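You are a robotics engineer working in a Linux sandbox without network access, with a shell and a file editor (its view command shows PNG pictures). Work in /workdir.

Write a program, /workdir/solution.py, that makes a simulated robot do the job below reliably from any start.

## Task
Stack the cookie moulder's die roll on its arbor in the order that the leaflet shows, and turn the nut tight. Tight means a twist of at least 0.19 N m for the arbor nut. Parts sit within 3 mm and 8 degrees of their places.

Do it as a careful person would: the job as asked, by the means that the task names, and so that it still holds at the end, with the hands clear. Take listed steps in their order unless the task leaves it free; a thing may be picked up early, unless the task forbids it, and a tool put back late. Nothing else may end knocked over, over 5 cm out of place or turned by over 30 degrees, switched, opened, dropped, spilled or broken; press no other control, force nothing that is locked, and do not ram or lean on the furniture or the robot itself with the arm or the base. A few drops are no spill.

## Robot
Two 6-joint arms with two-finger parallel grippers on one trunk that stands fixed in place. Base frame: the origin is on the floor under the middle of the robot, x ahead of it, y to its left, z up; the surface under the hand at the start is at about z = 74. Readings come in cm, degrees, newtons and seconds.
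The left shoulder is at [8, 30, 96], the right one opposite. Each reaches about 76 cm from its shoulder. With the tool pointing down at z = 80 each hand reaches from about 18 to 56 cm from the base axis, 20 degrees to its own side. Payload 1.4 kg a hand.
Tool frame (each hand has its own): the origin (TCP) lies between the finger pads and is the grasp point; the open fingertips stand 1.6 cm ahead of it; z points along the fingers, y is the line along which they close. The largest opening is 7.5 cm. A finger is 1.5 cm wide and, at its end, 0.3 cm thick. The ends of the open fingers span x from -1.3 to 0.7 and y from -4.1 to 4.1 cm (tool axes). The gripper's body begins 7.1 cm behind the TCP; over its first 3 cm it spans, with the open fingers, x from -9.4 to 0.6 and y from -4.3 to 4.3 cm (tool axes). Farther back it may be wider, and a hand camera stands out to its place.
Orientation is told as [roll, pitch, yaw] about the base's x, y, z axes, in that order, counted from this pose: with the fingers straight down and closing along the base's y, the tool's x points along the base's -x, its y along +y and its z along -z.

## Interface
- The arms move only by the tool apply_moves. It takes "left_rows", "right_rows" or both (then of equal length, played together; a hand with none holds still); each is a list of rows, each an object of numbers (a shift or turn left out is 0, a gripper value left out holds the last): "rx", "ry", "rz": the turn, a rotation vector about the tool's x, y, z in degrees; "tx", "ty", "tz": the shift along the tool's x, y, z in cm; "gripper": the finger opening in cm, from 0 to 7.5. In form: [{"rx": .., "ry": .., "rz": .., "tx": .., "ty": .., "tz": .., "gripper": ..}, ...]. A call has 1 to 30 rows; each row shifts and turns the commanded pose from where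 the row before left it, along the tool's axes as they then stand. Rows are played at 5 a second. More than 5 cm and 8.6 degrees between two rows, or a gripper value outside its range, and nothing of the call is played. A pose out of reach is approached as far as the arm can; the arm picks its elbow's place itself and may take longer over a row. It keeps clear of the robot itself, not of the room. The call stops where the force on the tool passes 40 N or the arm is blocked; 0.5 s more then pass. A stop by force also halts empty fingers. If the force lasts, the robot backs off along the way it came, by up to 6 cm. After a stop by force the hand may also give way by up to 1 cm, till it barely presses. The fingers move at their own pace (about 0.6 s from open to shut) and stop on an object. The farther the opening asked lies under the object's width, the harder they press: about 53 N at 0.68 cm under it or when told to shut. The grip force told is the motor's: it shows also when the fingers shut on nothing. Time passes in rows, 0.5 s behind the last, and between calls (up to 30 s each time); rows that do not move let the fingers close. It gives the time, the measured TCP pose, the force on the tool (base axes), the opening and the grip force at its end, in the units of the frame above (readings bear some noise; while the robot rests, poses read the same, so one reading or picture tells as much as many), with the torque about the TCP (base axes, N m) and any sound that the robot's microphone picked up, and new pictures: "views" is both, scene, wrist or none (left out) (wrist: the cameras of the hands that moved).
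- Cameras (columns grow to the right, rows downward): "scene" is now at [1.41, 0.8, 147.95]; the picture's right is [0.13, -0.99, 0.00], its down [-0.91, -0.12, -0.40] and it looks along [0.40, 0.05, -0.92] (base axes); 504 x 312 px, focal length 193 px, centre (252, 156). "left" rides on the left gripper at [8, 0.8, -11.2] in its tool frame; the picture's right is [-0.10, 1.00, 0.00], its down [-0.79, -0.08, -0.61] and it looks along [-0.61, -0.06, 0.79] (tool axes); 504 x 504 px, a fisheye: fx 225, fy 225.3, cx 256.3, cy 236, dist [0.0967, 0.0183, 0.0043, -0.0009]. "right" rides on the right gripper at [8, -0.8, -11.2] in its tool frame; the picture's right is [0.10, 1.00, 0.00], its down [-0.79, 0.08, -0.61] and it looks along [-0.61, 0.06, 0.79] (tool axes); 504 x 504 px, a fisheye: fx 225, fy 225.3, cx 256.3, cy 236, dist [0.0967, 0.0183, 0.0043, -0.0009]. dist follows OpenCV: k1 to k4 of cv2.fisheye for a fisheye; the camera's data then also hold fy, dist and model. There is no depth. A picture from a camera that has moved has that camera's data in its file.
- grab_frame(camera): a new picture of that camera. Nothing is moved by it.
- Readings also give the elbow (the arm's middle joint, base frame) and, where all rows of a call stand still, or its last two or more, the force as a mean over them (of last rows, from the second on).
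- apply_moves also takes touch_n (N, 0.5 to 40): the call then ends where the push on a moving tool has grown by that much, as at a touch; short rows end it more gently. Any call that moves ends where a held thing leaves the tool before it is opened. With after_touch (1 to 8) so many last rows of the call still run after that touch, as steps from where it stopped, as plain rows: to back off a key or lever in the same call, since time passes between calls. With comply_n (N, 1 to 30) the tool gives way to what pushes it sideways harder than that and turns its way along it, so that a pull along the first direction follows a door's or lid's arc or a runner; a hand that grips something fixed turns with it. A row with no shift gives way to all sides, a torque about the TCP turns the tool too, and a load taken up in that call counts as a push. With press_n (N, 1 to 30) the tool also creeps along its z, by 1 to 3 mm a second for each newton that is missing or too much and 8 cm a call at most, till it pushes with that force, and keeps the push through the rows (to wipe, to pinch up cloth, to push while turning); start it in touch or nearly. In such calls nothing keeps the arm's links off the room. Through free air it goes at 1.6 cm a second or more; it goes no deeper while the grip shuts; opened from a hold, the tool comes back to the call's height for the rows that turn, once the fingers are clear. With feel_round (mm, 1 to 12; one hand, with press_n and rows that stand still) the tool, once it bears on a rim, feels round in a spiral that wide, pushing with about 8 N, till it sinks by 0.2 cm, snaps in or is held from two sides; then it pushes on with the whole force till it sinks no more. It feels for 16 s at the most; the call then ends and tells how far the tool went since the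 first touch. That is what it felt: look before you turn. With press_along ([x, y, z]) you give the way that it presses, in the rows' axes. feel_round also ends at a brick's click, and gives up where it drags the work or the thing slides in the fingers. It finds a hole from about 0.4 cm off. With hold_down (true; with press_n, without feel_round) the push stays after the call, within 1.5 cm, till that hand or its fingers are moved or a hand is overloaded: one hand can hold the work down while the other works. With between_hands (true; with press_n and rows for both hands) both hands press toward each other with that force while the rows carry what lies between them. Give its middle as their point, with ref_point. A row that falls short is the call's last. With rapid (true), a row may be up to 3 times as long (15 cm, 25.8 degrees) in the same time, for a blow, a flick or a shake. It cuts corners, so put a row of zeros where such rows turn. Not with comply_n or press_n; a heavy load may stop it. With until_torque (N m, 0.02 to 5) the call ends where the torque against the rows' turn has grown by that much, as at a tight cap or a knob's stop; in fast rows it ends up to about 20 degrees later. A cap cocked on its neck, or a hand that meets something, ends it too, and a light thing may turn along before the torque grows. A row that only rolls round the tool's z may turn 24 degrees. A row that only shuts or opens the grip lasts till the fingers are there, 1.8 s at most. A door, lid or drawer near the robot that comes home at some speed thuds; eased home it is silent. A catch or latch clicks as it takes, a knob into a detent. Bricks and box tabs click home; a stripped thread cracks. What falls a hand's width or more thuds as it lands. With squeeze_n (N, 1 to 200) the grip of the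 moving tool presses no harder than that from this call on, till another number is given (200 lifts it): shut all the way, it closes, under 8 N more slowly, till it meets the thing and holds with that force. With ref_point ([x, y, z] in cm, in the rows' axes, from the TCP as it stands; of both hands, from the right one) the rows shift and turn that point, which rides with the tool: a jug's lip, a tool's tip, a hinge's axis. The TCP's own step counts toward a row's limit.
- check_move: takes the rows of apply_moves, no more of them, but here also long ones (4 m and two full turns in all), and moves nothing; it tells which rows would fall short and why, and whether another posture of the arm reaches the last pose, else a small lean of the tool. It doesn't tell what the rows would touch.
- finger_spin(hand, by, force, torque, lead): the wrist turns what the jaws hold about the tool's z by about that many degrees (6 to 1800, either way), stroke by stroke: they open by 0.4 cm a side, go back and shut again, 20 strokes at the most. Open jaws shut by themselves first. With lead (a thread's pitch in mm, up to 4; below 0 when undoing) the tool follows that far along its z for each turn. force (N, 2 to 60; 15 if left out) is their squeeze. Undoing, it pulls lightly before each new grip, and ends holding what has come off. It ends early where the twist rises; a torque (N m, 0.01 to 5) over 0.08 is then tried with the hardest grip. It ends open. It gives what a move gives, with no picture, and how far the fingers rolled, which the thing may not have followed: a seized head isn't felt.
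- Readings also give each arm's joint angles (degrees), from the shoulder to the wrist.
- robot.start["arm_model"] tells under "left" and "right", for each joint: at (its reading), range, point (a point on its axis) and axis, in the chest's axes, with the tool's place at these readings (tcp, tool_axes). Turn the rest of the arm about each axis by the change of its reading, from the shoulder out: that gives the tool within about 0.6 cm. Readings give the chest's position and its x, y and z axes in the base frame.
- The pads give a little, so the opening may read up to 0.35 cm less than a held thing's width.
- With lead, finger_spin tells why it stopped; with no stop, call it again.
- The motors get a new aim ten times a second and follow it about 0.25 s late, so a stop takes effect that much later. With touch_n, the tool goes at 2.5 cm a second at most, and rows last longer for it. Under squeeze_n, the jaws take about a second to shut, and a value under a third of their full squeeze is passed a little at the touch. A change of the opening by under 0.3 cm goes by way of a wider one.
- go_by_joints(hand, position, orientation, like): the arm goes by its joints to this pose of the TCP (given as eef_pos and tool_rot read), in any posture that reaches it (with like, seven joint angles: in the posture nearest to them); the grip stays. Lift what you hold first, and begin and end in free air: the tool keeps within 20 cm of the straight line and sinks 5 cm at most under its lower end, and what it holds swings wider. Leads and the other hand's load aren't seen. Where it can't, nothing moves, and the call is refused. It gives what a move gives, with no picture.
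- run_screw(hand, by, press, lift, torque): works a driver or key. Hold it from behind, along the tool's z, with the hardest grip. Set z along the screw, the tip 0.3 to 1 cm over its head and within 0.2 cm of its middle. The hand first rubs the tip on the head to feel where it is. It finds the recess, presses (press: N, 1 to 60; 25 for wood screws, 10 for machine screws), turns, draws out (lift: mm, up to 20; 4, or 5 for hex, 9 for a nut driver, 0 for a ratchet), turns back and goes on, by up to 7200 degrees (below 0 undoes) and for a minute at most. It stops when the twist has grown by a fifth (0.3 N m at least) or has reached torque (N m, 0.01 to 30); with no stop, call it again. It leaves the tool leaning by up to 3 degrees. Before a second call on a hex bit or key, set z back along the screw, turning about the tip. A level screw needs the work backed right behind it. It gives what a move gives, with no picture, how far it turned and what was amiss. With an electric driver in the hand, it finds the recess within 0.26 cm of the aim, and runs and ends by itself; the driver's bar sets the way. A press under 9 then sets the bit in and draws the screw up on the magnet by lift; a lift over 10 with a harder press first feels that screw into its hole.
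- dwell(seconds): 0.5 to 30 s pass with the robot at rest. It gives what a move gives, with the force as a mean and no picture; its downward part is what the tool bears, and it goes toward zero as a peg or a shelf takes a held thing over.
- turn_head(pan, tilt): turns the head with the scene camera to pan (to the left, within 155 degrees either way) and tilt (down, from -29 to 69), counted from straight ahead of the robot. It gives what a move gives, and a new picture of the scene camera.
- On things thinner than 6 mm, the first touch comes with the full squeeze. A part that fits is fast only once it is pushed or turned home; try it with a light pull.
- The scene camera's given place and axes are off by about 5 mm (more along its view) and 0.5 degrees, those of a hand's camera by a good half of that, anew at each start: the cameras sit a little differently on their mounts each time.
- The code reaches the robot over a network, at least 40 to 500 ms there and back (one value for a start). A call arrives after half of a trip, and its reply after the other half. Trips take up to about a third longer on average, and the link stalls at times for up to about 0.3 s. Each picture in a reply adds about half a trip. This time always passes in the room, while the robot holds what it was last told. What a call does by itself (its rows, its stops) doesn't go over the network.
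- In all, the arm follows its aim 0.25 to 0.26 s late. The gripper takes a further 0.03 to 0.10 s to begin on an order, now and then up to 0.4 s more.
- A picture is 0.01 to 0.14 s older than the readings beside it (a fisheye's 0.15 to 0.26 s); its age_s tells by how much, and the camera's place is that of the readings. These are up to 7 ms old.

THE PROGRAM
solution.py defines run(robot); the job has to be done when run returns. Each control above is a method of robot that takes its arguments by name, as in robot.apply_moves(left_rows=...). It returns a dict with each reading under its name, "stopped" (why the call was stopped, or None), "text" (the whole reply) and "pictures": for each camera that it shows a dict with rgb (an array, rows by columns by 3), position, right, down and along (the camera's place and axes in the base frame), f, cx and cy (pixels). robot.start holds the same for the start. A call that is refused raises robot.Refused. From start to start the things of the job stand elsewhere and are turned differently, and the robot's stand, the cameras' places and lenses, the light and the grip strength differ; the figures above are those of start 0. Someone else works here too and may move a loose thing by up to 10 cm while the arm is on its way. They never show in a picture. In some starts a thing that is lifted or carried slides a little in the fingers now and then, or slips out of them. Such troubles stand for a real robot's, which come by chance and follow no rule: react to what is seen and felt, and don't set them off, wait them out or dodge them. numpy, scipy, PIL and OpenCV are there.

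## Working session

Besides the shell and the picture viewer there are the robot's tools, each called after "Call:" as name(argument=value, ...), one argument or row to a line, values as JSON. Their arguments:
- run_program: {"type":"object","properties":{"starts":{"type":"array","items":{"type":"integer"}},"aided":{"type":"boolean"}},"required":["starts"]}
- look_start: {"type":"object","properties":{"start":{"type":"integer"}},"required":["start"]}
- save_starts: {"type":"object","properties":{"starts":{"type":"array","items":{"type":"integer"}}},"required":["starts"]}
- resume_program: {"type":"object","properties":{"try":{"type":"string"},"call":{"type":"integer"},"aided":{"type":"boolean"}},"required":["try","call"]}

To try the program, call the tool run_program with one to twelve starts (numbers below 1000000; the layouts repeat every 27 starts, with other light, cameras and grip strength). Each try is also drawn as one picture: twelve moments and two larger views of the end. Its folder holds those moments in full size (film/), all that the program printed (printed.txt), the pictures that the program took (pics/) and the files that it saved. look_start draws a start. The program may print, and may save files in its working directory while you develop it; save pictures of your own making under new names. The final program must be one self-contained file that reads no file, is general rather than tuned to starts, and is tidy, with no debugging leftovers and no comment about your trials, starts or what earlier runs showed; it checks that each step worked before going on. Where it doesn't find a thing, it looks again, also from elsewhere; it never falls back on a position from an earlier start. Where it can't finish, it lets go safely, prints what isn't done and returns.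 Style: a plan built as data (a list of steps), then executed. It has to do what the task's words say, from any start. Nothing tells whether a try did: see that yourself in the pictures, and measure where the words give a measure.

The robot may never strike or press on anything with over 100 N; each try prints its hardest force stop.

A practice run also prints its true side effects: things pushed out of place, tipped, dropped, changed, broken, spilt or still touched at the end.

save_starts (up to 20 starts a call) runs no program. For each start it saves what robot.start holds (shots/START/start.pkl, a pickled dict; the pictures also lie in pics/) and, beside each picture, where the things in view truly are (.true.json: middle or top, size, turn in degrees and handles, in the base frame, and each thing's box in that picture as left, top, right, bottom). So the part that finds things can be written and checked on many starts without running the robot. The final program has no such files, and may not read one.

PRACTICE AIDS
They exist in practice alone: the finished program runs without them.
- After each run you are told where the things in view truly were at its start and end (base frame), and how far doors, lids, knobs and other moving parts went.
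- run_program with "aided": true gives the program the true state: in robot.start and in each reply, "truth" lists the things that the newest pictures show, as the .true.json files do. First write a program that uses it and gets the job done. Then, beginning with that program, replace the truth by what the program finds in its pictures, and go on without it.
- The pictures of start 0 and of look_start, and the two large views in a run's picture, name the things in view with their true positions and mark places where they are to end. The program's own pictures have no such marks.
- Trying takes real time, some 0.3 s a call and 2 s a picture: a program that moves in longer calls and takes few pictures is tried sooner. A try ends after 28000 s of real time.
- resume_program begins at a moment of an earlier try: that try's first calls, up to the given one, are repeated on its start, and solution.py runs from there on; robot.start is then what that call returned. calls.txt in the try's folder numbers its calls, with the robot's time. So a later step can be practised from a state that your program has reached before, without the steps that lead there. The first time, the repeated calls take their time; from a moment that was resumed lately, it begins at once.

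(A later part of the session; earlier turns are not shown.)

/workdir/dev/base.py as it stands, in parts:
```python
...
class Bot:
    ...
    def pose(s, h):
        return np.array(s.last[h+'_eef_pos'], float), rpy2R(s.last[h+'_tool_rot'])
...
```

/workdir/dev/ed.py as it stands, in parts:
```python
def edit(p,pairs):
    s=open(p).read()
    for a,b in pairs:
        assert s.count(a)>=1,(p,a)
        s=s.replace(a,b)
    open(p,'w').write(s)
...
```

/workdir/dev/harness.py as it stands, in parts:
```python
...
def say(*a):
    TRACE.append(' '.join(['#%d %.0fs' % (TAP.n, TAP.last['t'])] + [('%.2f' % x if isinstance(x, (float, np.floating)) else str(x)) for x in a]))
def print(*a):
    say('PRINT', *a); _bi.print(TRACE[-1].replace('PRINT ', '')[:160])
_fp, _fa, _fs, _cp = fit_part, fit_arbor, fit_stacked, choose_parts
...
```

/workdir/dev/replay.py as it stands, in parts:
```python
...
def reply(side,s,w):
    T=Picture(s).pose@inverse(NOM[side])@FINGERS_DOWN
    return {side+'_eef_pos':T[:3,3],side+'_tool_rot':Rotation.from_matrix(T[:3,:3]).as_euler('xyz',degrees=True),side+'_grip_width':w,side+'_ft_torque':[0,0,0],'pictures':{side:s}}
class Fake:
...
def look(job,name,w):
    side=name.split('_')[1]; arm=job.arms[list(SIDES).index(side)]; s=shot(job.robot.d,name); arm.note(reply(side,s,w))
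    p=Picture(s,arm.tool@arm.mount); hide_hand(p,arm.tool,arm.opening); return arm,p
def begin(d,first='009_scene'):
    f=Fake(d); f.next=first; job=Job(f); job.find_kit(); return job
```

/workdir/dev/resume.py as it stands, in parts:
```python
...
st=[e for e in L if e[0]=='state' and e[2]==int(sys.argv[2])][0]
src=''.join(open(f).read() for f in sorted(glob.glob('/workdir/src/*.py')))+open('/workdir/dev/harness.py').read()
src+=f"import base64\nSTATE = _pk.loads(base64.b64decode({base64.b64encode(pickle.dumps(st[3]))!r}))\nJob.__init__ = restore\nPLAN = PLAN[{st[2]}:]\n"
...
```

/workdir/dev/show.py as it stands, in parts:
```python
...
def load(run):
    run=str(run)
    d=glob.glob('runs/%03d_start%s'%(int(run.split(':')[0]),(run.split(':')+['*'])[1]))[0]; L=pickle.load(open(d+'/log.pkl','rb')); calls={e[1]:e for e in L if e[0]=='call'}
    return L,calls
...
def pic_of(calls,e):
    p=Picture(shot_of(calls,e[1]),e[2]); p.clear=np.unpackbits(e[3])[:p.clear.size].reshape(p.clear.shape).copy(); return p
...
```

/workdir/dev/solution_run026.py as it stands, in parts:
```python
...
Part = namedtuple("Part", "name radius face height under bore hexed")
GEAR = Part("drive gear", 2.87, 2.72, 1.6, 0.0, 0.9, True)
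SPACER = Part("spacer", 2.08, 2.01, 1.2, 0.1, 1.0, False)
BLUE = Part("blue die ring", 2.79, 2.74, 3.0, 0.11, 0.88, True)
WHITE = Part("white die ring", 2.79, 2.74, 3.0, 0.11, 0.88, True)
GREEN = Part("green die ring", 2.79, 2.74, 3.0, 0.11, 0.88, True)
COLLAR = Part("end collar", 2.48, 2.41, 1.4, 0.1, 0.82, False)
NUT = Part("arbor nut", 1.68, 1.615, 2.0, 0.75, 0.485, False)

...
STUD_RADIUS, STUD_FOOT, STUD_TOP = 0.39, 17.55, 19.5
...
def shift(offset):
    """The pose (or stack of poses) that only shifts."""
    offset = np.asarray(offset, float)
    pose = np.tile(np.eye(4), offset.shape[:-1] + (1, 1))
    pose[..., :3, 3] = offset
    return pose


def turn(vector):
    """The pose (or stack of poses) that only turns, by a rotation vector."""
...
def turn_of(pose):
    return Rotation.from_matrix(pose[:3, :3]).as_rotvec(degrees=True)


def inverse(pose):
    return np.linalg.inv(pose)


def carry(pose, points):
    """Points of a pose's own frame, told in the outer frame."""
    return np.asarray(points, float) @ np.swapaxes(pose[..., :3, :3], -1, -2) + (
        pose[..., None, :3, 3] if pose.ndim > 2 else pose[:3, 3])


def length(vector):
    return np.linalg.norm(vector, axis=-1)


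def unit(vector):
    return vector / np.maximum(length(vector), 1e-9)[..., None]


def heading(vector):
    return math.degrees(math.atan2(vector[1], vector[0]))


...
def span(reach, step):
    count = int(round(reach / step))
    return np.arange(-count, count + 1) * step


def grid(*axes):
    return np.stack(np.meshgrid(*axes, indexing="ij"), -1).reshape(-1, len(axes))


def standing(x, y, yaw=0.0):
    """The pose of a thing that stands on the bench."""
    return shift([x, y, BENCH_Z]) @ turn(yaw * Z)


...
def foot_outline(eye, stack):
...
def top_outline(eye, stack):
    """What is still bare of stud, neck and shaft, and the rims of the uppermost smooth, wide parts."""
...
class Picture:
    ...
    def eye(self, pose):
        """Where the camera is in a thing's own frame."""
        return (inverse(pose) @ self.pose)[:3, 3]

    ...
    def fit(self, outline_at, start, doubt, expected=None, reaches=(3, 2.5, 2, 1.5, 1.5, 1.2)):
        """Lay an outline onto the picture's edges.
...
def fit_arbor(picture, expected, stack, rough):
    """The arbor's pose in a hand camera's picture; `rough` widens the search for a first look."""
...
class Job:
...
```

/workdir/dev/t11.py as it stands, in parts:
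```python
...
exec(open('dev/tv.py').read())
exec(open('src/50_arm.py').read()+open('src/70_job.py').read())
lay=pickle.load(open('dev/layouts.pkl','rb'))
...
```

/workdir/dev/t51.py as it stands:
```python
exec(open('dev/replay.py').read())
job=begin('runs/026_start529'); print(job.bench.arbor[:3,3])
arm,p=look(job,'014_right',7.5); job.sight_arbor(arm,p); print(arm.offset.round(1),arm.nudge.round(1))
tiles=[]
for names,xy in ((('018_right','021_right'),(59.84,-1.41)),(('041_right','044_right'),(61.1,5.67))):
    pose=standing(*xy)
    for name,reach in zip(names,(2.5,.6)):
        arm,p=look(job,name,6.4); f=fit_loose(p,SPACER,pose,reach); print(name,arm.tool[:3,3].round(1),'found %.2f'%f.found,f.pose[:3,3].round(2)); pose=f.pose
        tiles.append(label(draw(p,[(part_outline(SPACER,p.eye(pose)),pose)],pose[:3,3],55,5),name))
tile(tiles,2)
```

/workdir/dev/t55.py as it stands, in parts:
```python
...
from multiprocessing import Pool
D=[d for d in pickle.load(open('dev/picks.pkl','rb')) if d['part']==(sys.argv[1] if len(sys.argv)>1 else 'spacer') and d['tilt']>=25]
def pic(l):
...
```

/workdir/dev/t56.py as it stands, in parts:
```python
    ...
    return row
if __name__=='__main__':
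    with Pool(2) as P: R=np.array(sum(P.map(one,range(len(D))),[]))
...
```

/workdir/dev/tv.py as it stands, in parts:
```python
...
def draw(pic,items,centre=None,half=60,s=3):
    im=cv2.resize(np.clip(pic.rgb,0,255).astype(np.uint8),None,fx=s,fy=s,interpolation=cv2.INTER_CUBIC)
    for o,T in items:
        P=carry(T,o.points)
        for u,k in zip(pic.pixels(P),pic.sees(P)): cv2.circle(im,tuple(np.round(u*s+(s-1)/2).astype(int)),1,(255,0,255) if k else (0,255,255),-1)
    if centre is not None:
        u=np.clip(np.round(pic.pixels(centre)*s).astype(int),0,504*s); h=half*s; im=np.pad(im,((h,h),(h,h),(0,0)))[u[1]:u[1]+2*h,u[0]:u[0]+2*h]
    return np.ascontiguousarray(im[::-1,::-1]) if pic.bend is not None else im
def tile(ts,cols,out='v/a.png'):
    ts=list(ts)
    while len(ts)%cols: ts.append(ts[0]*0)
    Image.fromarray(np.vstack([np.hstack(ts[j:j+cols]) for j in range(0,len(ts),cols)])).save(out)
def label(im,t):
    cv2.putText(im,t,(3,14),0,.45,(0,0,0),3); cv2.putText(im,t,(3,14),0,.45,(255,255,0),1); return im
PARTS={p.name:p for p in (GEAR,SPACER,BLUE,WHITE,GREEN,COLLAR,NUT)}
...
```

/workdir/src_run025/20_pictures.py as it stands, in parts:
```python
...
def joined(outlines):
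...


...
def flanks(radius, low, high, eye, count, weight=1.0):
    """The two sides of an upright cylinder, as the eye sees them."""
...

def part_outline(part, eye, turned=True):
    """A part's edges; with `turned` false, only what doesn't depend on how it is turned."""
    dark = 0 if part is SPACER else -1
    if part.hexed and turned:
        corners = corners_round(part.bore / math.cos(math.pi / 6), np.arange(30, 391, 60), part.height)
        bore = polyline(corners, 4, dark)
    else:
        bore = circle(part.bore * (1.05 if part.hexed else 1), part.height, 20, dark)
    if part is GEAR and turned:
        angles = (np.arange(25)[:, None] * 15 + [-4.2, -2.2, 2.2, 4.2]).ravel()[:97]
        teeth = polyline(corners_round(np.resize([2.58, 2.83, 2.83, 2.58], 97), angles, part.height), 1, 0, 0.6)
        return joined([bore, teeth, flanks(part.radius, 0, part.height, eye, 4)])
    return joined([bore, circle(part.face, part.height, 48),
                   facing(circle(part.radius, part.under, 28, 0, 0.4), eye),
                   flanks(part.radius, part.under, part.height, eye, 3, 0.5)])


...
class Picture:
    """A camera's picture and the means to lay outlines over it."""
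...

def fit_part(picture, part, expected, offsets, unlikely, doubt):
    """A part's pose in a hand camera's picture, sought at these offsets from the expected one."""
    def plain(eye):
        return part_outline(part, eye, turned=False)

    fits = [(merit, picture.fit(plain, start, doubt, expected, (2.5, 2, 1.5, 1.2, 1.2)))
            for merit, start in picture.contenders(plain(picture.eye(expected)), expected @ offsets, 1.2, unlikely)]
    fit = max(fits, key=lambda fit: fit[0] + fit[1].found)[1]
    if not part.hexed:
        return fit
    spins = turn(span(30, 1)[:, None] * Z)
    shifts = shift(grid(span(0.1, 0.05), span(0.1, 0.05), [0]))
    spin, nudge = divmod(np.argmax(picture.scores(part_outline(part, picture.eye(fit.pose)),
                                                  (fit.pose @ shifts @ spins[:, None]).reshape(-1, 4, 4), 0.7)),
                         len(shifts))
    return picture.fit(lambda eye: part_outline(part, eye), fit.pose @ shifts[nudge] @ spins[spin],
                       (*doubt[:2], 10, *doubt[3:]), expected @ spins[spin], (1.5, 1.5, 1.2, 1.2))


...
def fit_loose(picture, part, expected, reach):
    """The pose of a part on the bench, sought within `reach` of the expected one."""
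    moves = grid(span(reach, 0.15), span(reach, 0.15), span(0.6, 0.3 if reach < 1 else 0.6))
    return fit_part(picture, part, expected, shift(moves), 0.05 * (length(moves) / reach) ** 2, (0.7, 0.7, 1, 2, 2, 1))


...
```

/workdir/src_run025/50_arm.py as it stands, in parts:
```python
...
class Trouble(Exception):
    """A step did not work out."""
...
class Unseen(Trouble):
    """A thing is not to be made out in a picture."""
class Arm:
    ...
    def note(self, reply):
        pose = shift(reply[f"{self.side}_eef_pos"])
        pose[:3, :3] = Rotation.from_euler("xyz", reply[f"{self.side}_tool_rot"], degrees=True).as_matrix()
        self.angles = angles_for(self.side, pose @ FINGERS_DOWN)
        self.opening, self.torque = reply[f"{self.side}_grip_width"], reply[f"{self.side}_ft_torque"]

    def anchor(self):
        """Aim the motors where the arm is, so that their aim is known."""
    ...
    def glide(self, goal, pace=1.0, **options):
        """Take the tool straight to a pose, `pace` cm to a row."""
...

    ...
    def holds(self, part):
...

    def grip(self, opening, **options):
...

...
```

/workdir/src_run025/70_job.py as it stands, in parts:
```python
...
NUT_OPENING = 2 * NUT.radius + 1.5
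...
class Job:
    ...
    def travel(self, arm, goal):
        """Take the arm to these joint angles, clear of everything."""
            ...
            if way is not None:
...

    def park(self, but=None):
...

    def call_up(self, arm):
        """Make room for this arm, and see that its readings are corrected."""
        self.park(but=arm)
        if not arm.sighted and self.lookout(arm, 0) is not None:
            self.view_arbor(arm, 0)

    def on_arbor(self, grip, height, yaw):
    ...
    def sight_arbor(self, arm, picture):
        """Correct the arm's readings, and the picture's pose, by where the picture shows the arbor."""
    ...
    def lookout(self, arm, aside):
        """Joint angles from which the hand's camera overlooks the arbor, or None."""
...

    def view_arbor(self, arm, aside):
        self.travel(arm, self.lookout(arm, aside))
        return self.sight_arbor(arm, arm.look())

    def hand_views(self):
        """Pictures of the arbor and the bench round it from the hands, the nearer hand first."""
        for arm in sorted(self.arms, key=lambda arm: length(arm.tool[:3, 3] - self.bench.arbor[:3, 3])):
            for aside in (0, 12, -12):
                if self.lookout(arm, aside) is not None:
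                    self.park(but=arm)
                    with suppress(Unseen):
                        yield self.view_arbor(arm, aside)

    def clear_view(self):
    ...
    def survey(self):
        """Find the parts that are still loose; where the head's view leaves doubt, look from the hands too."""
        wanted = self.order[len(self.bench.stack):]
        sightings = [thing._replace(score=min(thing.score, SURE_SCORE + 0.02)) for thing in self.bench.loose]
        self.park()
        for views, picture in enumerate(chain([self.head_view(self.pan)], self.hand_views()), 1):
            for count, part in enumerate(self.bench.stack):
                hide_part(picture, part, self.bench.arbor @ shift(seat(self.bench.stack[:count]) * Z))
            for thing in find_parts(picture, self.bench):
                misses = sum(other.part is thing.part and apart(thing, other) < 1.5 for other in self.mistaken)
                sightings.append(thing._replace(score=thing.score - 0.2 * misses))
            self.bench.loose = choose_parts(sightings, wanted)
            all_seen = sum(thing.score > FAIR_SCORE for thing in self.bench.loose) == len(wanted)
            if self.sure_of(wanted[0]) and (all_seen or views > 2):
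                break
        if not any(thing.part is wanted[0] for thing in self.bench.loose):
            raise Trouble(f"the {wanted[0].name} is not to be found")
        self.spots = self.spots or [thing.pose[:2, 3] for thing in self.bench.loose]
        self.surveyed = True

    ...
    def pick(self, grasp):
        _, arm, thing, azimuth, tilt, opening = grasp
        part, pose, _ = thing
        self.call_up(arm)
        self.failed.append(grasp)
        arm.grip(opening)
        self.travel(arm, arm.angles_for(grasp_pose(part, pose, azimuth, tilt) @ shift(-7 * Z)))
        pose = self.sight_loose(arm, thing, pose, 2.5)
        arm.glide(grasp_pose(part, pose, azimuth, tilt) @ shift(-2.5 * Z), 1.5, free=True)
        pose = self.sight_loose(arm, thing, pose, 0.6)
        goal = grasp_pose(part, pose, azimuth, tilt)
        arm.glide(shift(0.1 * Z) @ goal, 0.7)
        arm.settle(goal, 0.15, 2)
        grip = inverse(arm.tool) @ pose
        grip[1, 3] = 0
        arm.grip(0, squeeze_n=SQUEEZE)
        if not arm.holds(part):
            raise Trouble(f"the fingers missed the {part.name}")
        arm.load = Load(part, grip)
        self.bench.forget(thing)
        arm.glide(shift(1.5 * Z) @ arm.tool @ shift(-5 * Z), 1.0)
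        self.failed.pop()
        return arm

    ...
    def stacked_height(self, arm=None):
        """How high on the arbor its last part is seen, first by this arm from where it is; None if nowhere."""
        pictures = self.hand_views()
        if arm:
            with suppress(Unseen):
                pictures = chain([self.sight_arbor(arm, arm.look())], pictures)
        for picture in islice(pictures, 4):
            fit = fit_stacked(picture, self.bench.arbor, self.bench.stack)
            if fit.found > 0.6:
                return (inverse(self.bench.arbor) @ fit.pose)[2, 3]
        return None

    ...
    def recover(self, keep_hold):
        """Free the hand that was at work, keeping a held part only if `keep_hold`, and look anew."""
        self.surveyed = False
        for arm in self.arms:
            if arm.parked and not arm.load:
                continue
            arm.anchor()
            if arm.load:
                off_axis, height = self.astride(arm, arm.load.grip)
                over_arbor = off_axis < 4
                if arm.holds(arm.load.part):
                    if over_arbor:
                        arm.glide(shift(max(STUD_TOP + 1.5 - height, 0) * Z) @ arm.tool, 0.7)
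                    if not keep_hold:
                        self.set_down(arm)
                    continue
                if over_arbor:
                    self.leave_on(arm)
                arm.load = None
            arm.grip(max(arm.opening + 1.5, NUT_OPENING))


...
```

View /workdir/v/a.png

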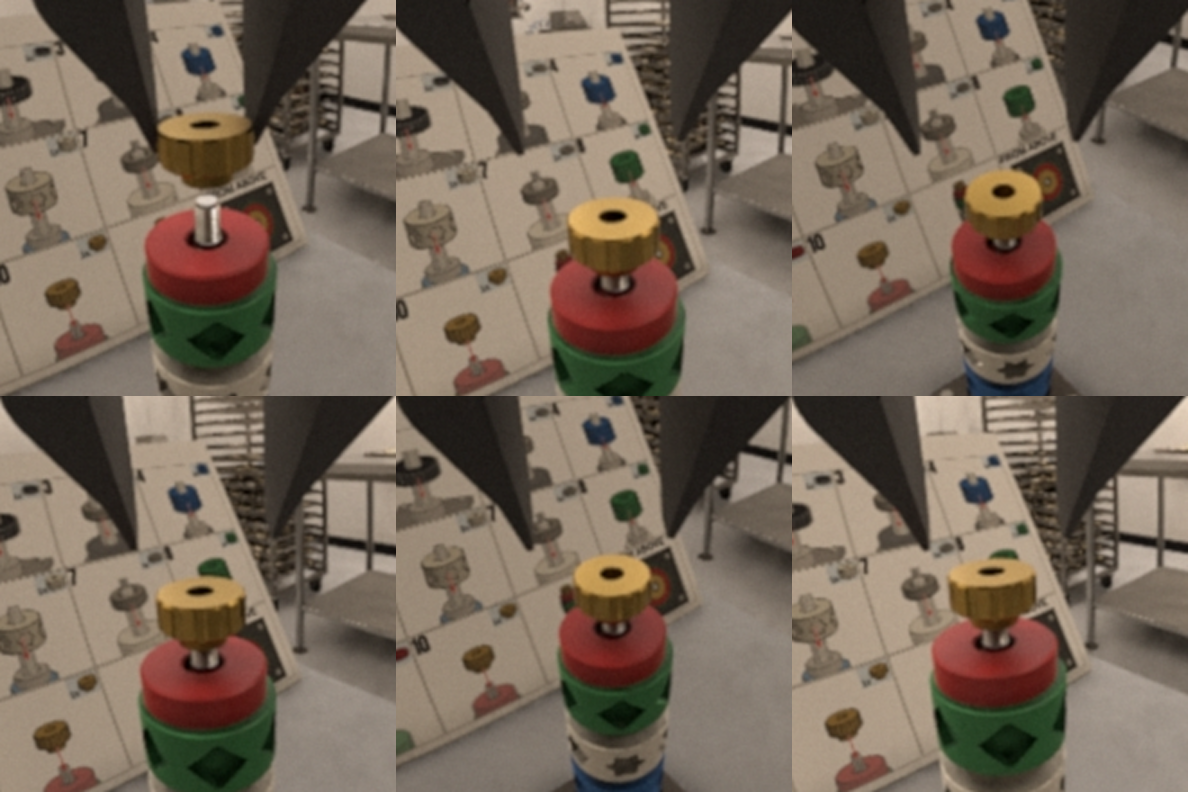

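```bash
cd /workdir && cat > dev/t57.py <<'E'
exec(open('dev/replay.py').read())
job=begin('runs/026_start517'); print(job.bench.arbor[:3,3]); tiles=[]
for name in ('013_right','021_right'):
    arm,p=look(job,name,7.5); f=fit_arbor(p,job.bench.arbor,[],True); eye=p.eye(f.pose)
    print(name,f.found,[p.fit(lambda e:pc(e,[]),f.pose,np.full(6,1e-3),reaches=(1.2,)).found for pc in (top_outline,foot_outline)],f.pose[:3,3],turn_of(f.pose@inverse(job.bench.arbor)))
    tiles.append(label(draw(p,[(foot_outline(eye,[]),f.pose),(top_outline(eye,[]),f.pose)],carry(f.pose,[0,0,12]),85,4),name))
tile(tiles,2)
E
python3 dev/t57.py; grep -h "fit arbor True" runs/02[157]_*/trace.txt runs/019_*/trace.txt | awk '{print $6}' | sort -n | head -20 | tr '\n' ' '
```

```text
[47.84 -4.1  74.  ]
013_right 0.5290697674418604 [np.float64(0.5290697674418604), np.float64(0.9309090909090908)] [47.99 -3.98 74.11] [-0.79 -1.87  1.95]
021_right 0.6627906976744187 [np.float64(0.6627906976744187), np.float64(0.9454545454545454)] [47.97 -3.9  74.13] [-0.71 -1.9   2.08]
0.31 0.37 0.50 0.51 0.51 0.53 0.54 0.55 0.58 0.59 0.59 0.63 0.64 0.64 0.64 0.66 0.66 0.66 0.70 0.70 
```

View /workdir/v/a.png

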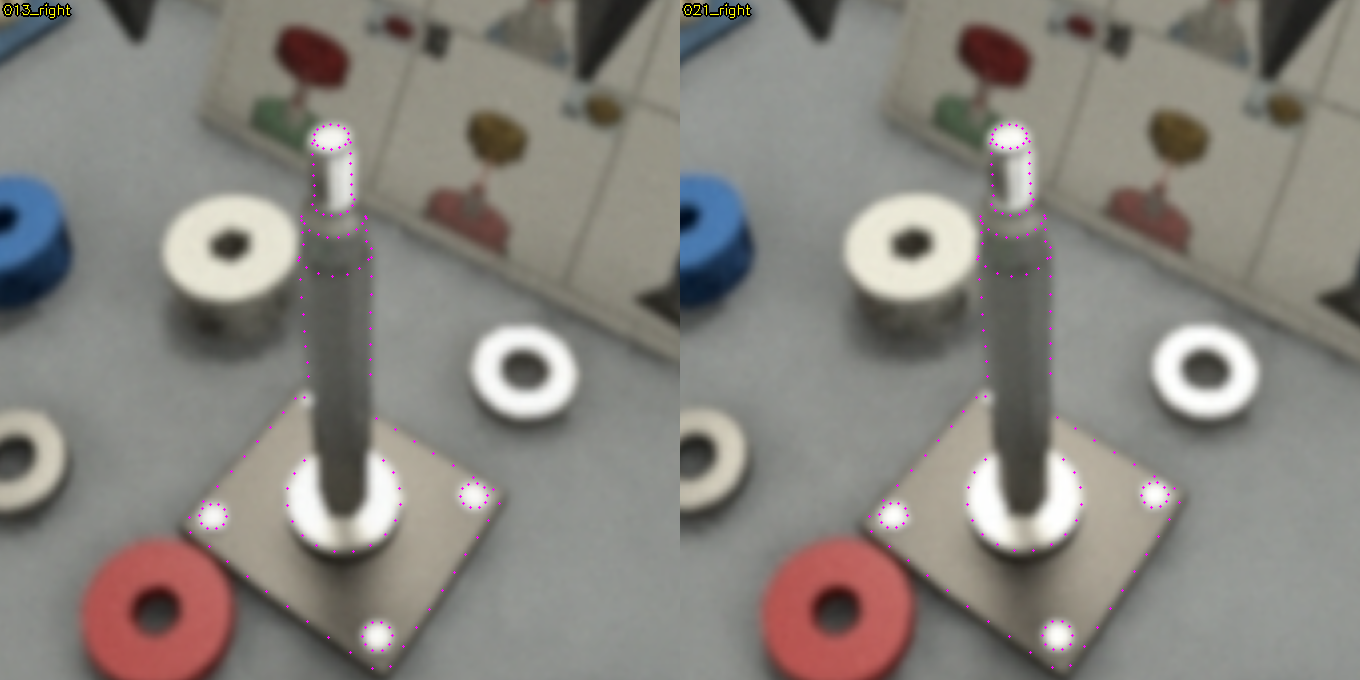

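```bash
cd /workdir && cat > dev/t58.py <<'E'
exec(open('dev/show.py').read().split("if __name"+"__")[0])
allf=[]; tiles=[]
for d in sorted(sum([glob.glob('runs/0%s_*'%r) for r in (19,21,25,27)],[])):
    L=pickle.load(open(d+'/log.pkl','rb')); C={e[1]:e for e in L if e[0]=='call'}
    es=[e for e in L if e[0]=='arbor']; allf+=[e[6][1] for e in es]
    ns=sorted({e[1] for e in es})
    for n in ns:
        mine=[e for e in es if e[1]==n]
        if max(e[6][1] for e in mine)<=.55:
            print(d[5:],n,len(mine[0][4]),' '.join('%.2f %s'%(e[6][1],(carry(e[6][0],STUD_TOP*Z)-carry(e[5],STUD_TOP*Z)).round(1)) for e in mine))
            e=mine[0]; p=pic_of(C,e); T=e[6][0]; st=[PARTS[k] for k in e[4]]; eye=p.eye(T)
            tiles.append(label(draw(p,[(foot_outline(eye,st),T),(top_outline(eye,st),T)],carry(T,[0,0,16]),45,3),d[13:]+' %d %.2f'%(n,e[6][1])))
print(len(allf),np.percentile(allf,[1,2,5,10,50])); tile(tiles[:20],5)
E
python3 dev/t58.py
```

```text
019_start273 36 1 0.54 [ 0.1  0.1 -0.1] 0.51 [ 0.2  0.1 -0.2]
019_start284 23 0 0.54 [0.1 0.2 0.1] 0.54 [-0.   0.3  0.2]
019_start284 104 2 0.46 [ 0.1 -0.3 -0.2] 0.37 [-2.1 -1.7  5.2]
019_start284 106 2 0.51 [-0.1 -0.1  0. ] 0.31 [-1.6 -4.3  3.4]
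021_start418 10 0 0.55 [0.6 0.1 0.2]
025_start446 47 1 0.50 [ 0.2  0.2 -0. ] 0.50 [ 0.2  0.2 -0. ]
025_start450 242 8 0.54 [-0.2 -0.4  0.1] 0.53 [-0.2 -0.4  0.1]
025_start454 81 2 0.50 [ 0.2 -0.1 -0.1] 0.51 [ 0.2 -0.1 -0.1]
1062 [0.53 0.57 0.61 0.65 0.75]
```

View /workdir/v/a.png

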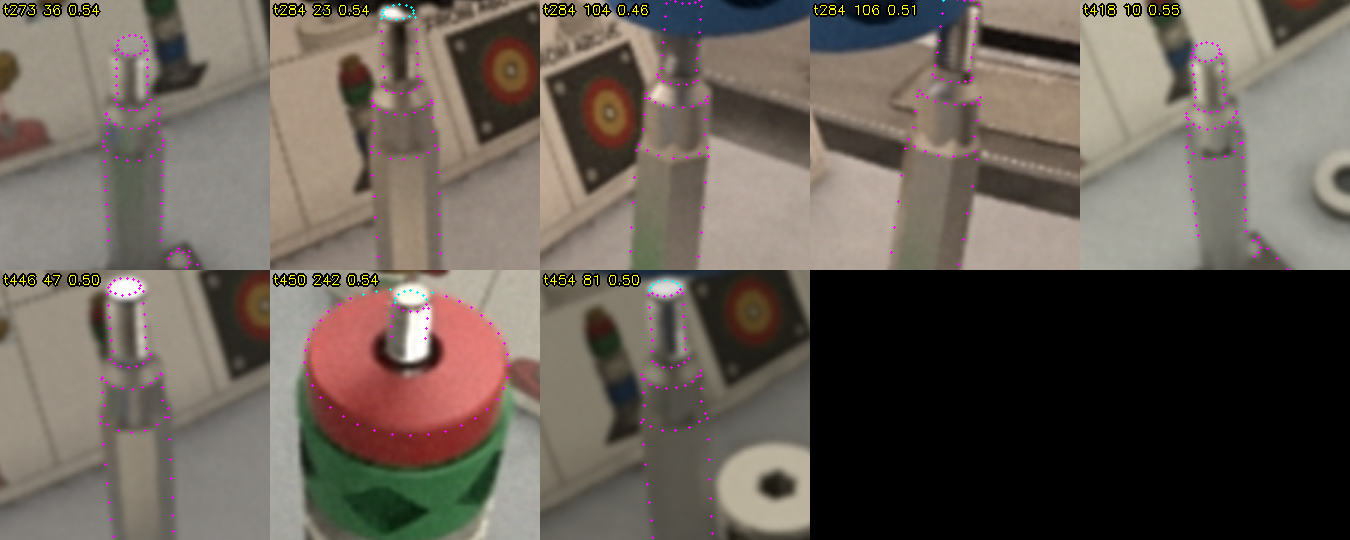

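```bash
cd /workdir && cat src/40_bench.py
```

```text
# ---------------------------------------------------------------- what stands where

# Balls (x, y, z, radius) that enclose the arm's pieces, each in the piece's own frame.
FINGER_BALLS = np.array([(x, radius - 0.1, z, radius)
                         for z, back, radius, count in ((1.3, -0.6, 0.25, 2), (0.5, -1.3, 0.35, 3), (-0.5, -2, 0.5, 3),
                                                        (-1.8, -3, 0.7, 3), (-3.3, -4.2, 1, 3), (-5.3, -5.8, 1.4, 3))
                         for x in np.linspace(0.7 - radius, back + radius, count)] + [(-6.5, 1, -6.6, 1.6)])
CAMERA_BALL = (8.9, 0, -12.2, 2.7)
BODY_BALLS = np.array([(x, y, -8.9, 1.9) for x in (-1.2, -4.4, -7.6) for y in (-3.2, 0, 3.2)]
                      + [(-4.4, 0, -12, 3.1), (-4.4, 0, -16, 3.3), CAMERA_BALL, (5, 0, -12.6, 1.5)])
WRIST_BALLS = np.array([(0, 0, 0, 3.5), (3.5, 0, 0, 3.3), (7, 0, 0, 3.3), (4, 0, 4.5, 3.3), (0, 0, 7.4, 3.8)])
FOREARM_BALLS = np.array([(-6, 0, z, 3.8) for z in (4, 8, 12, 16, 20)])
OPEN = 7.5

Loose = namedtuple("Loose", "part pose score", defaults=[0.0])
Load = namedtuple("Load", "part grip")


def hand_balls(opening, load):
    finger = FINGER_BALLS + [0, opening / 2, 0, 0]
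    balls = [finger, finger * [1, -1, 1, 1], BODY_BALLS]
    if load:
        half = load.part.height / 2
        ring = corners_round(load.part.radius - half, np.arange(0, 360, 45), half)
        balls.append(np.c_[carry(load.grip, ring), np.full(len(ring), half)])
    return np.concatenate(balls)


def outside(beyond):
    """The distance from a box, given how far beyond each pair of its sides a point lies."""
    return length(np.maximum(beyond, 0)) + np.minimum(beyond.max(-1), 0)


class Bench:
    """The arbor with its stack, the loose parts and the leaflet, as last seen."""

    def __init__(self, arbor, leaflet, stack=()):
        self.arbor, self.leaflet, self.stack, self.loose = arbor, leaflet, list(stack), []

    def forget(self, thing):
        self.loose = [other for other in self.loose if other is not thing]

    def columns(self, but=None):
        """The round things in the way as upright cylinders (x, y, radius, top)."""
        foot = self.arbor[:2, 3]
        columns = [(*foot, radius, BENCH_Z + top) for radius, _, top in stack_cylinders(self.stack)]
        columns += [(*thing.pose[:2, 3], thing.part.radius, BENCH_Z + thing.part.height)
                    for thing in self.loose if thing is not but]
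        return np.array(columns)

    def clearance(self, arm, angles, opening=OPEN, load=None, but=None, floor=BENCH_Z):
        """How far the arm stays from everything, for each row of joint angles."""
        pieces = list(zip(arm.links(np.atleast_2d(angles)), (FOREARM_BALLS, WRIST_BALLS, hand_balls(opening, load))))
        centres = np.concatenate([carry(pose, balls[:, :3]) for pose, balls in pieces], 1)
        radii = np.concatenate([balls[:, 3] for _, balls in pieces])
        columns = self.columns(but)
        beyond = np.stack([length(centres[..., None, :2] - columns[:, :2]) - columns[:, 2],
                           centres[..., 2:] - columns[:, 3]], -1)
        behind, _, up = np.moveaxis(carry(inverse(self.leaflet), centres), -1, 0)
        slope = math.radians(LEAFLET_LEAN)
        gaps = [outside(beyond).min(-1),
                outside(np.abs(carry(inverse(self.arbor), centres)) - [*PLATE_HALF, BOLT_TOP - 0.3]),
                np.maximum(up * math.sin(slope) - behind * math.cos(slope), up - LEAFLET_TOP),
                centres[..., 2] - floor,
                outside(centres[..., ::2] - BASE_CORNER),
                length(centres[..., :2]) - TRUNK_RADIUS]
        return (np.min(gaps, 0) - radii).min(-1)

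    def route(self, arm, goal, margin):
        """Joint angles for the arm to pass through on its way to the goal, or None."""
        nodes = np.concatenate([[arm.angles, goal], escapes(arm, arm.angles), escapes(arm, goal), [READY]])
        room = self.clearance(arm, nodes, arm.opening, arm.load)
        keep = (leeway(nodes) > 1) & (room > margin)
        keep[:2] = True
        nodes, room = nodes[keep], np.minimum(room[keep] - 0.1, margin)
        places = arm.tool_at(nodes)[:, :3, 3]
        cost = length(places[:, None] - places) + 0.2 * np.abs(nodes[:, None] - nodes).max(-1) + 3
        free = set()
        while True:
            total, before = dijkstra(cost, indices=0, return_predecessors=True)
            if np.isinf(total[1]):
                return None
            way = [1]
            while way[0]:
                way.insert(0, before[way[0]])
            for a, b in zip(way, way[1:]):
                if (a, b) not in free:
                    steps = np.linspace(nodes[a], nodes[b], int(cost[a, b]))
                    walked = np.linspace(0, cost[a, b], len(steps))
                    needed = np.minimum(np.minimum(room[a] + 0.25 * walked, room[b] + 0.25 * walked[::-1]), margin)
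                    if (self.clearance(arm, steps, arm.opening, arm.load) < needed).any():
                        cost[a, b] = cost[b, a] = np.inf
                        break
                    free.add((a, b))
            else:
                return nodes[way]


def escapes(arm, angles):
    """Postures above, behind and beside this one, with the tool turned as it is."""
    tool = arm.tool_at(angles)
    inward = unit((shoulder(arm.side) - tool[:3, 3]) * [1, 1, 0])
    steps = grid([0, 6, 13], [-9, 0, 9], [0, 5, 11, 17, 23]) @ np.array([inward, np.cross(Z, inward), Z])
    return arm.angles_for(shift(steps) @ tool)
```

```bash
cd /workdir && cat dev/ed.py && python3 - <<'E'
import sys; sys.path.insert(0,'dev')
from ed import edit
edit('src/20_pictures.py',[
('''def part_outline(part, eye, turned=True):
    """A part's edges; with `turned` false, only what doesn't depend on how it is turned."""
''','''def part_outline(part, eye, turned=True, wall=1.0):
    """A part's edges, those of its wall weighted by `wall`; with `turned` false, only what is alike at any turn."""
'''),
('return joined([bore, teeth, flanks(part.radius, 0, part.height, eye, 4)])','return joined([bore, teeth, flanks(part.radius, 0, part.height, eye, 4, wall)])'),
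('28, 0, 0.4), eye),','28, 0, 0.4 * wall), eye),'),
('eye, 3, 0.5)])','eye, 3, 0.5 * wall)])'),
('def fit_part(picture, part, expected, offsets, unlikely, doubt):','def fit_part(picture, part, expected, offsets, unlikely, doubt, wall=1.0):'),
('return part_outline(part, eye, turned=False)','return part_outline(part, eye, False, wall)'),
('return picture.fit(lambda eye: part_outline(part, eye), fit.pose','return picture.fit(lambda eye: part_outline(part, eye, True, wall), fit.pose'),
('''    return fit_part(picture, part, expected, shift(moves), 0.05 * (length(moves) / reach) ** 2, (0.7, 0.7, 1, 2, 2, 1))
''','''    unlikely = 0.05 * (length(moves) / reach) ** 2
    return fit_part(picture, part, expected, shift(moves), unlikely, (0.7, 0.7, 1, 2, 2, 1), wall=2.5)
'''),
])
edit('src/50_arm.py',[
('''reply[f"{self.side}_ft_torque"]
''','''reply[f"{self.side}_ft_torque"]
        self.squeezes = reply[f"{self.side}_finger_force"] > 5
''')])
edit('src/70_job.py',[
('''        if not arm.sighted and self.lookout(arm, 0) is not None:
            self.view_arbor(arm, 0)
''','''        if not arm.sighted and self.lookout(arm, 0) is not None and not any(self.hand_views([arm])):
            raise Unseen("the arbor is not to be made out from any side")
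'''),
('''    def view_arbor(self, arm, aside):
        self.travel(arm, self.lookout(arm, aside))
        return self.sight_arbor(arm, arm.look())

    def hand_views(self):
''','''    def hand_views(self, arms):
'''),
('for arm in sorted(self.arms, key=lambda arm: length(','for arm in sorted(arms, key=lambda arm: length('),
('''                if self.lookout(arm, aside) is not None:
                    self.park(but=arm)
                    with suppress(Unseen):
                        yield self.view_arbor(arm, aside)
''','''                angles = self.lookout(arm, aside)
                if angles is not None:
                    self.park(but=arm)
                    self.travel(arm, angles)
                    with suppress(Unseen):
                        yield self.sight_arbor(arm, arm.look())
'''),
('self.hand_views()), 1):','self.hand_views(self.arms)), 1):'),
('pictures = self.hand_views()','pictures = self.hand_views(self.arms)'),
('''        if not arm.holds(part):
            raise Trouble(f"the fingers missed the {part.name}")
''','''        if not arm.holds(part):
            arm.grip(opening)
            arm.glide(goal @ shift(-7 * Z))
            raise Trouble(f"the fingers missed the {part.name}")
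'''),
('''            arm.grip(max(arm.opening + 1.5, NUT_OPENING))
''','''            if arm.squeezes:
                arm.grip(max(arm.opening + 1.5, NUT_OPENING))
'''),
])
edit('dev/harness.py',[('def fit_part(picture, part, expected, offsets, unlikely, doubt):\n    f = _fp(picture, part, expected, offsets, unlikely, doubt)','def fit_part(picture, part, expected, offsets, unlikely, doubt, wall=1.0):\n    f = _fp(picture, part, expected, offsets, unlikely, doubt, wall)')])
E
sed -i "s/side+'_ft_torque':\[0,0,0\],/side+'_ft_torque':[0,0,0],side+'_finger_force':0,/" dev/replay.py
cat > dev/t59.py <<'E'
exec(open('dev/replay.py').read())
from multiprocessing import Pool
D=[d for d in pickle.load(open('dev/picks.pkl','rb')) if d['part'] in ('drive gear','green die ring','white die ring','blue die ring','arbor nut')]
def pic(l):
    p=Picture(l[0],l[1]); p.clear=np.unpackbits(l[2])[:p.clear.size].reshape(p.clear.shape).copy(); return p
def one(d):
    part=PARTS[d['part']]; ps=[pic(l) for l in d['looks']]; row=[]
    away=unit((d['true'][:3,3]-ps[1].pose[:3,3])*[1,1,0])
    for wall in (1,2.5):
        pose=standing(*d['looks'][1][3][:2,3]); fs=[]
        for p,reach in zip(ps,(1.2,.6)):
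            moves = grid(span(reach, 0.15), span(reach, 0.15), span(0.6, 0.3 if reach < 1 else 0.6))
            f=fit_part(p,part,pose,shift(moves),0.05*(length(moves)/reach)**2,(.7,.7,1,2,2,1),wall); pose=f.pose; fs.append(f.found)
        row.append([(d['true'][:3,3]-pose[:3,3])@away,min(fs),(heading((inverse(d['true'])@pose)[:2,0])+30)%60-30 if part.hexed else 0])
    return row
if __name__=='__main__':
    with Pool(2) as P: R=np.array(P.map(one,D))
    for name in sorted({d['part'] for d in D}):
        r=R[[d['part']==name for d in D]]
        for k in (0,1): print(name,k,len(r),'mean %.2f sd %.3f range %.2f %.2f found %.2f min %.2f yaw sd %.1f max %.1f'%(r[:,k,0].mean(),r[:,k,0].std(),r[:,k,0].min(),r[:,k,0].max(),r[:,k,1].mean(),r[:,k,1].min(),r[:,k,2].std(),abs(r[:,k,2]).max()))
E
time python3 dev/t59.py; python3 dev/t51.py; awk 'length>120' src/*.py
```

```text
def edit(p,pairs):
    s=open(p).read()
    for a,b in pairs:
        assert s.count(a)>=1,(p,a)
        s=s.replace(a,b)
    open(p,'w').write(s)
def block(p,start,end,new):
    s=open(p).read(); a=s.index(start); b=s.index(end,a) if end else len(s); open(p,'w').write(s[:a]+new+s[b:])
arbor nut 0 49 mean -0.01 sd 0.142 range -0.41 0.26 found 0.93 min 0.83 yaw sd 0.0 max 0.0
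arbor nut 1 49 mean 0.00 sd 0.146 range -0.43 0.28 found 0.93 min 0.85 yaw sd 0.0 max 0.0
blue die ring 0 48 mean -0.06 sd 0.117 range -0.25 0.37 found 0.86 min 0.77 yaw sd 5.9 max 24.6
blue die ring 1 48 mean -0.06 sd 0.111 range -0.24 0.38 found 0.87 min 0.78 yaw sd 6.1 max 22.1
drive gear 0 46 mean 0.00 sd 0.162 range -0.38 0.33 found 0.82 min 0.65 yaw sd 2.3 max 15.3
drive gear 1 46 mean 0.01 sd 0.159 range -0.37 0.35 found 0.84 min 0.67 yaw sd 0.5 max 2.5
green die ring 0 47 mean -0.04 sd 0.146 range -0.42 0.32 found 0.86 min 0.74 yaw sd 5.1 max 12.4
green die ring 1 47 mean -0.05 sd 0.143 range -0.39 0.33 found 0.87 min 0.75 yaw sd 4.6 max 10.6
white die ring 0 45 mean -0.06 sd 0.143 range -0.30 0.35 found 0.84 min 0.74 yaw sd 6.1 max 15.9
white die ring 1 45 mean -0.06 sd 0.134 range -0.30 0.36 found 0.82 min 0.66 yaw sd 5.8 max 13.4
[52.59  7.13 74.  ]
[ 1.   0.8 -0.7 -0.8  2.1  0.1] [0.5 1.2 0.2]
018_right [54.7 -4.  80.6] found 0.56 [59.82 -1.46 73.7 ]
021_right [57.5 -2.6 77.8] found 0.59 [59.73 -1.4  73.66]
041_right [57.5  1.4 80.9] found 0.73 [61.01  6.09 73.67]
044_right [59.1  4.3 77.2] found 0.67 [60.96  6.   73.69]
real	1m1.711s
user	1m44.600s
sys	0m13.013s
```

```bash
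cd /workdir && cat dev/mk.sh && cat dev/x0.py && sed -n '80,112p' dev/harness.py
```

```text
#!/bin/sh
cd /workdir; if [ -z "$1" ]; then cat src/*.py > solution.py; else cat src/*.py dev/harness.py dev/$1.py > solution.py; fi; python3 -m py_compile solution.py && rm -rf __pycache__

    _note(self, reply); self.force = np.array(reply[self.side + '_contact_force']); self.torque = np.array(self.torque)
Arm.note = note
KINDS = {p.name: p for p in (GEAR, SPACER, BLUE, WHITE, GREEN, COLLAR, NUT)}
_call = Arm.call
def call(self, rows, **k):
    before = self.angles
    try: return _call(self, rows, **k)
    finally: LOG.append(('aim', TAP.n, self.side, len(rows), self.aim, before, self.angles, self.offset, self.nudge))
Arm.call = call
def checkpoint(job, index):
    b = job.bench
    if b: LOG.append(('state', TAP.n, index, dict(arbor=b.arbor, leaflet=b.leaflet, stack=[p.name for p in b.stack], loose=[(t.part.name, t.pose, t.score) for t in b.loose],
        order=[p.name for p in job.order], pan=job.pan, spots=job.spots, surveyed=job.surveyed,
        arms=[dict(a.__dict__, robot=None, load=a.load and (a.load.part.name, a.load.grip)) for a in job.arms])))
    say('STEP', index, _PLAN[index].name)
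def restore(job, robot):
    state = STATE; job.robot = robot; b = job.bench = Bench(state['arbor'], state['leaflet'], [KINDS[n] for n in state['stack']]); job.arms = []
    b.loose = [Loose(KINDS[n], *T) for n, *T in state['loose']]; job.mistaken, job.failed = [], []
    job.order, job.pan, job.spots, job.surveyed = [KINDS[n] for n in state['order']], state['pan'], state['spots'], state['surveyed']
    for d in state['arms']:
        a = Arm.__new__(Arm); a.__dict__.update(d, robot=robot, load=d['load'] and Load(KINDS[d['load'][0]], d['load'][1])); job.arms.append(a)
_PLAN, _run = PLAN, run
PLAN = [Step(s.name, (lambda job, *a, i=i, s=s: (checkpoint(job, i), getattr(Job, s.action.__name__)(job, *a))), s.arguments) for i, s in enumerate(_PLAN)]
def run(robot):
    global TAP
    TAP = Tap(robot)
    try: _run(TAP)
    except Exception: print('CRASH'); _bi.print(_tb.format_exc()[-900:]); say(_tb.format_exc())
    finally: save()
```

```bash
cd /workdir && cat > dev/x60.py <<'E'

_sl, _count = Job.sight_loose, [0, 0]
def sight_loose(self, arm, thing, expected, reach):
    pose = _sl(self, arm, thing, expected, reach)
    if reach < 1 and _count[0] < 1:
        _count[0] += 1; say('INJECT short')
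        pose = shift(-1.5 * unit((pose - arm.tool @ arm.mount)[:3, 3] * [1, 1, 0])) @ pose
    return pose
Job.sight_loose = sight_loose
_sa = Job.sight_arbor
def sight_arbor(self, arm, picture):
    if not arm.sighted and _count[1] < 1:
        _count[1] += 1; say('INJECT unseen'); raise Unseen('injected')
    return _sa(self, arm, picture)
Job.sight_arbor = sight_arbor
E
dev/mk.sh x60
```

```text
(no output)
```

Call:
run_program(
  starts=[529,519],
  aided=false,
)

```text
start 529: the program ran to its end; ended at 830 s after 351 calls; force stops 0; side effects: none; picture: runs/028_start529/film.png
truly, at the start (base frame, cm): drive gear middle [34.1, 7.5, 74.8], turned 153.0 degrees; spacer middle [48.3, -12.3, 74.6], turned 81.0 degrees; blue die ring middle [34.6, 16.6, 75.5], turned 158.0 degrees; spacer middle [60.4, 4.6, 74.6], turned 17.0 degrees; white die ring middle [42.9, 3.0, 75.5], turned -104.0 degrees; spacer middle [58.9, -2.5, 74.6], turned 175.0 degrees; green die ring middle [45.3, 16.9, 75.5], turned 112.0 degrees; end collar middle [40.2, -5.9, 74.7], turned 124.0 degrees; arbor nut middle [56.3, 15.3, 75.0], turned 62.0 degrees; striped cookie middle [37.1, 41.1, 75.9], turned 115.0 degrees; jam cookie middle [43.7, 41.1, 75.8], turned -78.0 degrees; jam cookie middle [49.8, 41.1, 75.8], turned -39.0 degrees; cocoa cookie middle [36.9, 48.1, 75.8], turned -147.0 degrees; cocoa cookie middle [43.6, 48.2, 75.8], turned -169.0 degrees; striped cookie middle [56.4, 41.2, 75.9], turned 71.0 degrees; cocoa cookie middle [50.2, 48.3, 75.8], turned 31.0 degrees
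truly, at the end (base frame, cm): drive gear middle [52.0, 6.0, 77.0], turned -150.0 degrees; blue die ring middle [52.0, 6.0, 80.5], turned 150.0 degrees; white die ring middle [52.0, 6.0, 84.7], turned -90.0 degrees; spacer middle [52.0, 6.0, 86.8], turned 154.0 degrees; green die ring middle [52.0, 6.0, 88.9], turned 88.0 degrees; end collar middle [52.0, 6.0, 91.1], turned 151.0 degrees; arbor nut middle [52.0, 6.0, 92.9], turned 93.0 degrees; striped cookie middle [37.1, 41.1, 75.9], turned 115.0 degrees; cocoa cookie middle [36.9, 48.1, 75.8], turned -147.0 degrees; cocoa cookie middle [36.9, 55.1, 75.8], turned 87.0 degrees; cocoa cookie middle [43.6, 48.2, 75.8], turned -169.0 degrees; jam cookie middle [43.7, 41.1, 75.8], turned -78.0 degrees; jam cookie middle [43.5, 55.2, 75.8], turned 31.0 degrees; jam cookie middle [49.8, 41.1, 75.8], turned -39.0 degrees; cocoa cookie middle [50.2, 48.3, 75.8], turned 31.0 degrees; cookie board middle [50.0, 48.2, 74.5], turned -90.0 degrees
#11 32s free the parts that the stack would wall in: the arbor is not to be made out from any side
#29 79s free the parts that the stack would wall in: the fingers missed the spacer
#39 108s free the parts that the stack would wall in: the spacer is not where it was
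#351 830s The die roll is stacked and its nut is tight.

start 519: the program ran to its end; ended at 855 s after 389 calls; force stops 0; side effects: none; picture: runs/028_start519/film.png
truly, at the start (base frame, cm): drive gear middle [32.4, -1.8, 74.8], turned 16.0 degrees; spacer middle [52.5, -17.6, 74.6], turned 152.0 degrees; blue die ring middle [57.3, 17.9, 75.5], turned 64.0 degrees; spacer middle [40.5, -12.8, 74.6], turned -152.0 degrees; white die ring middle [47.9, 26.3, 75.5], turned -83.0 degrees; spacer middle [59.6, 2.8, 74.6], turned -128.0 degrees; green die ring middle [40.5, -0.3, 75.5], turned 180.0 degrees; end collar middle [54.1, -8.7, 74.7], turned -75.0 degrees; arbor nut middle [45.5, 13.9, 75.0], turned -34.0 degrees; striped cookie middle [37.1, 36.1, 75.9], turned 115.0 degrees; jam cookie middle [43.7, 36.1, 75.8], turned -78.0 degrees; jam cookie middle [49.8, 36.1, 75.8], turned -39.0 degrees; cocoa cookie middle [36.9, 43.1, 75.8], turned -147.0 degrees; cocoa cookie middle [43.6, 43.2, 75.8], turned -169.0 degrees; cocoa cookie middle [50.2, 43.3, 75.8], turned 31.0 degrees; cookie board middle [50.0, 43.2, 74.5], turned -90.0 degrees
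truly, at the end (base frame, cm): drive gear middle [52.0, 1.0, 77.0], turned 30.0 degrees; spacer middle [52.0, 1.0, 86.8], turned 171.0 degrees; blue die ring middle [52.0, 1.0, 80.5], turned 30.0 degrees; white die ring middle [52.0, 1.0, 84.7], turned -89.0 degrees; spacer middle [52.0, 1.0, 82.6], turned -61.0 degrees; green die ring middle [52.0, 1.0, 88.9], turned 150.0 degrees; end collar middle [52.0, 0.9, 91.1], turned -83.0 degrees; arbor nut middle [52.0, 1.0, 92.9], turned -43.0 degrees; cocoa cookie middle [36.9, 43.1, 75.8], turned -147.0 degrees; cocoa cookie middle [36.9, 50.1, 75.8], turned 87.0 degrees; striped cookie middle [37.1, 36.1, 75.9], turned 115.0 degrees; cocoa cookie middle [43.6, 43.2, 75.8], turned -169.0 degrees; jam cookie middle [43.5, 50.2, 75.8], turned 31.0 degrees; jam cookie middle [43.7, 36.1, 75.8], turned -78.0 degrees; stop pin middle [56.0, 58.2, 84.8], turned 180.0 degrees; cocoa cookie middle [50.2, 43.3, 75.8], turned 31.0 degrees
#32 88s free the parts that the stack would wall in: the fingers missed the spacer
#389 855s The die roll is stacked and its nut is tight.
```

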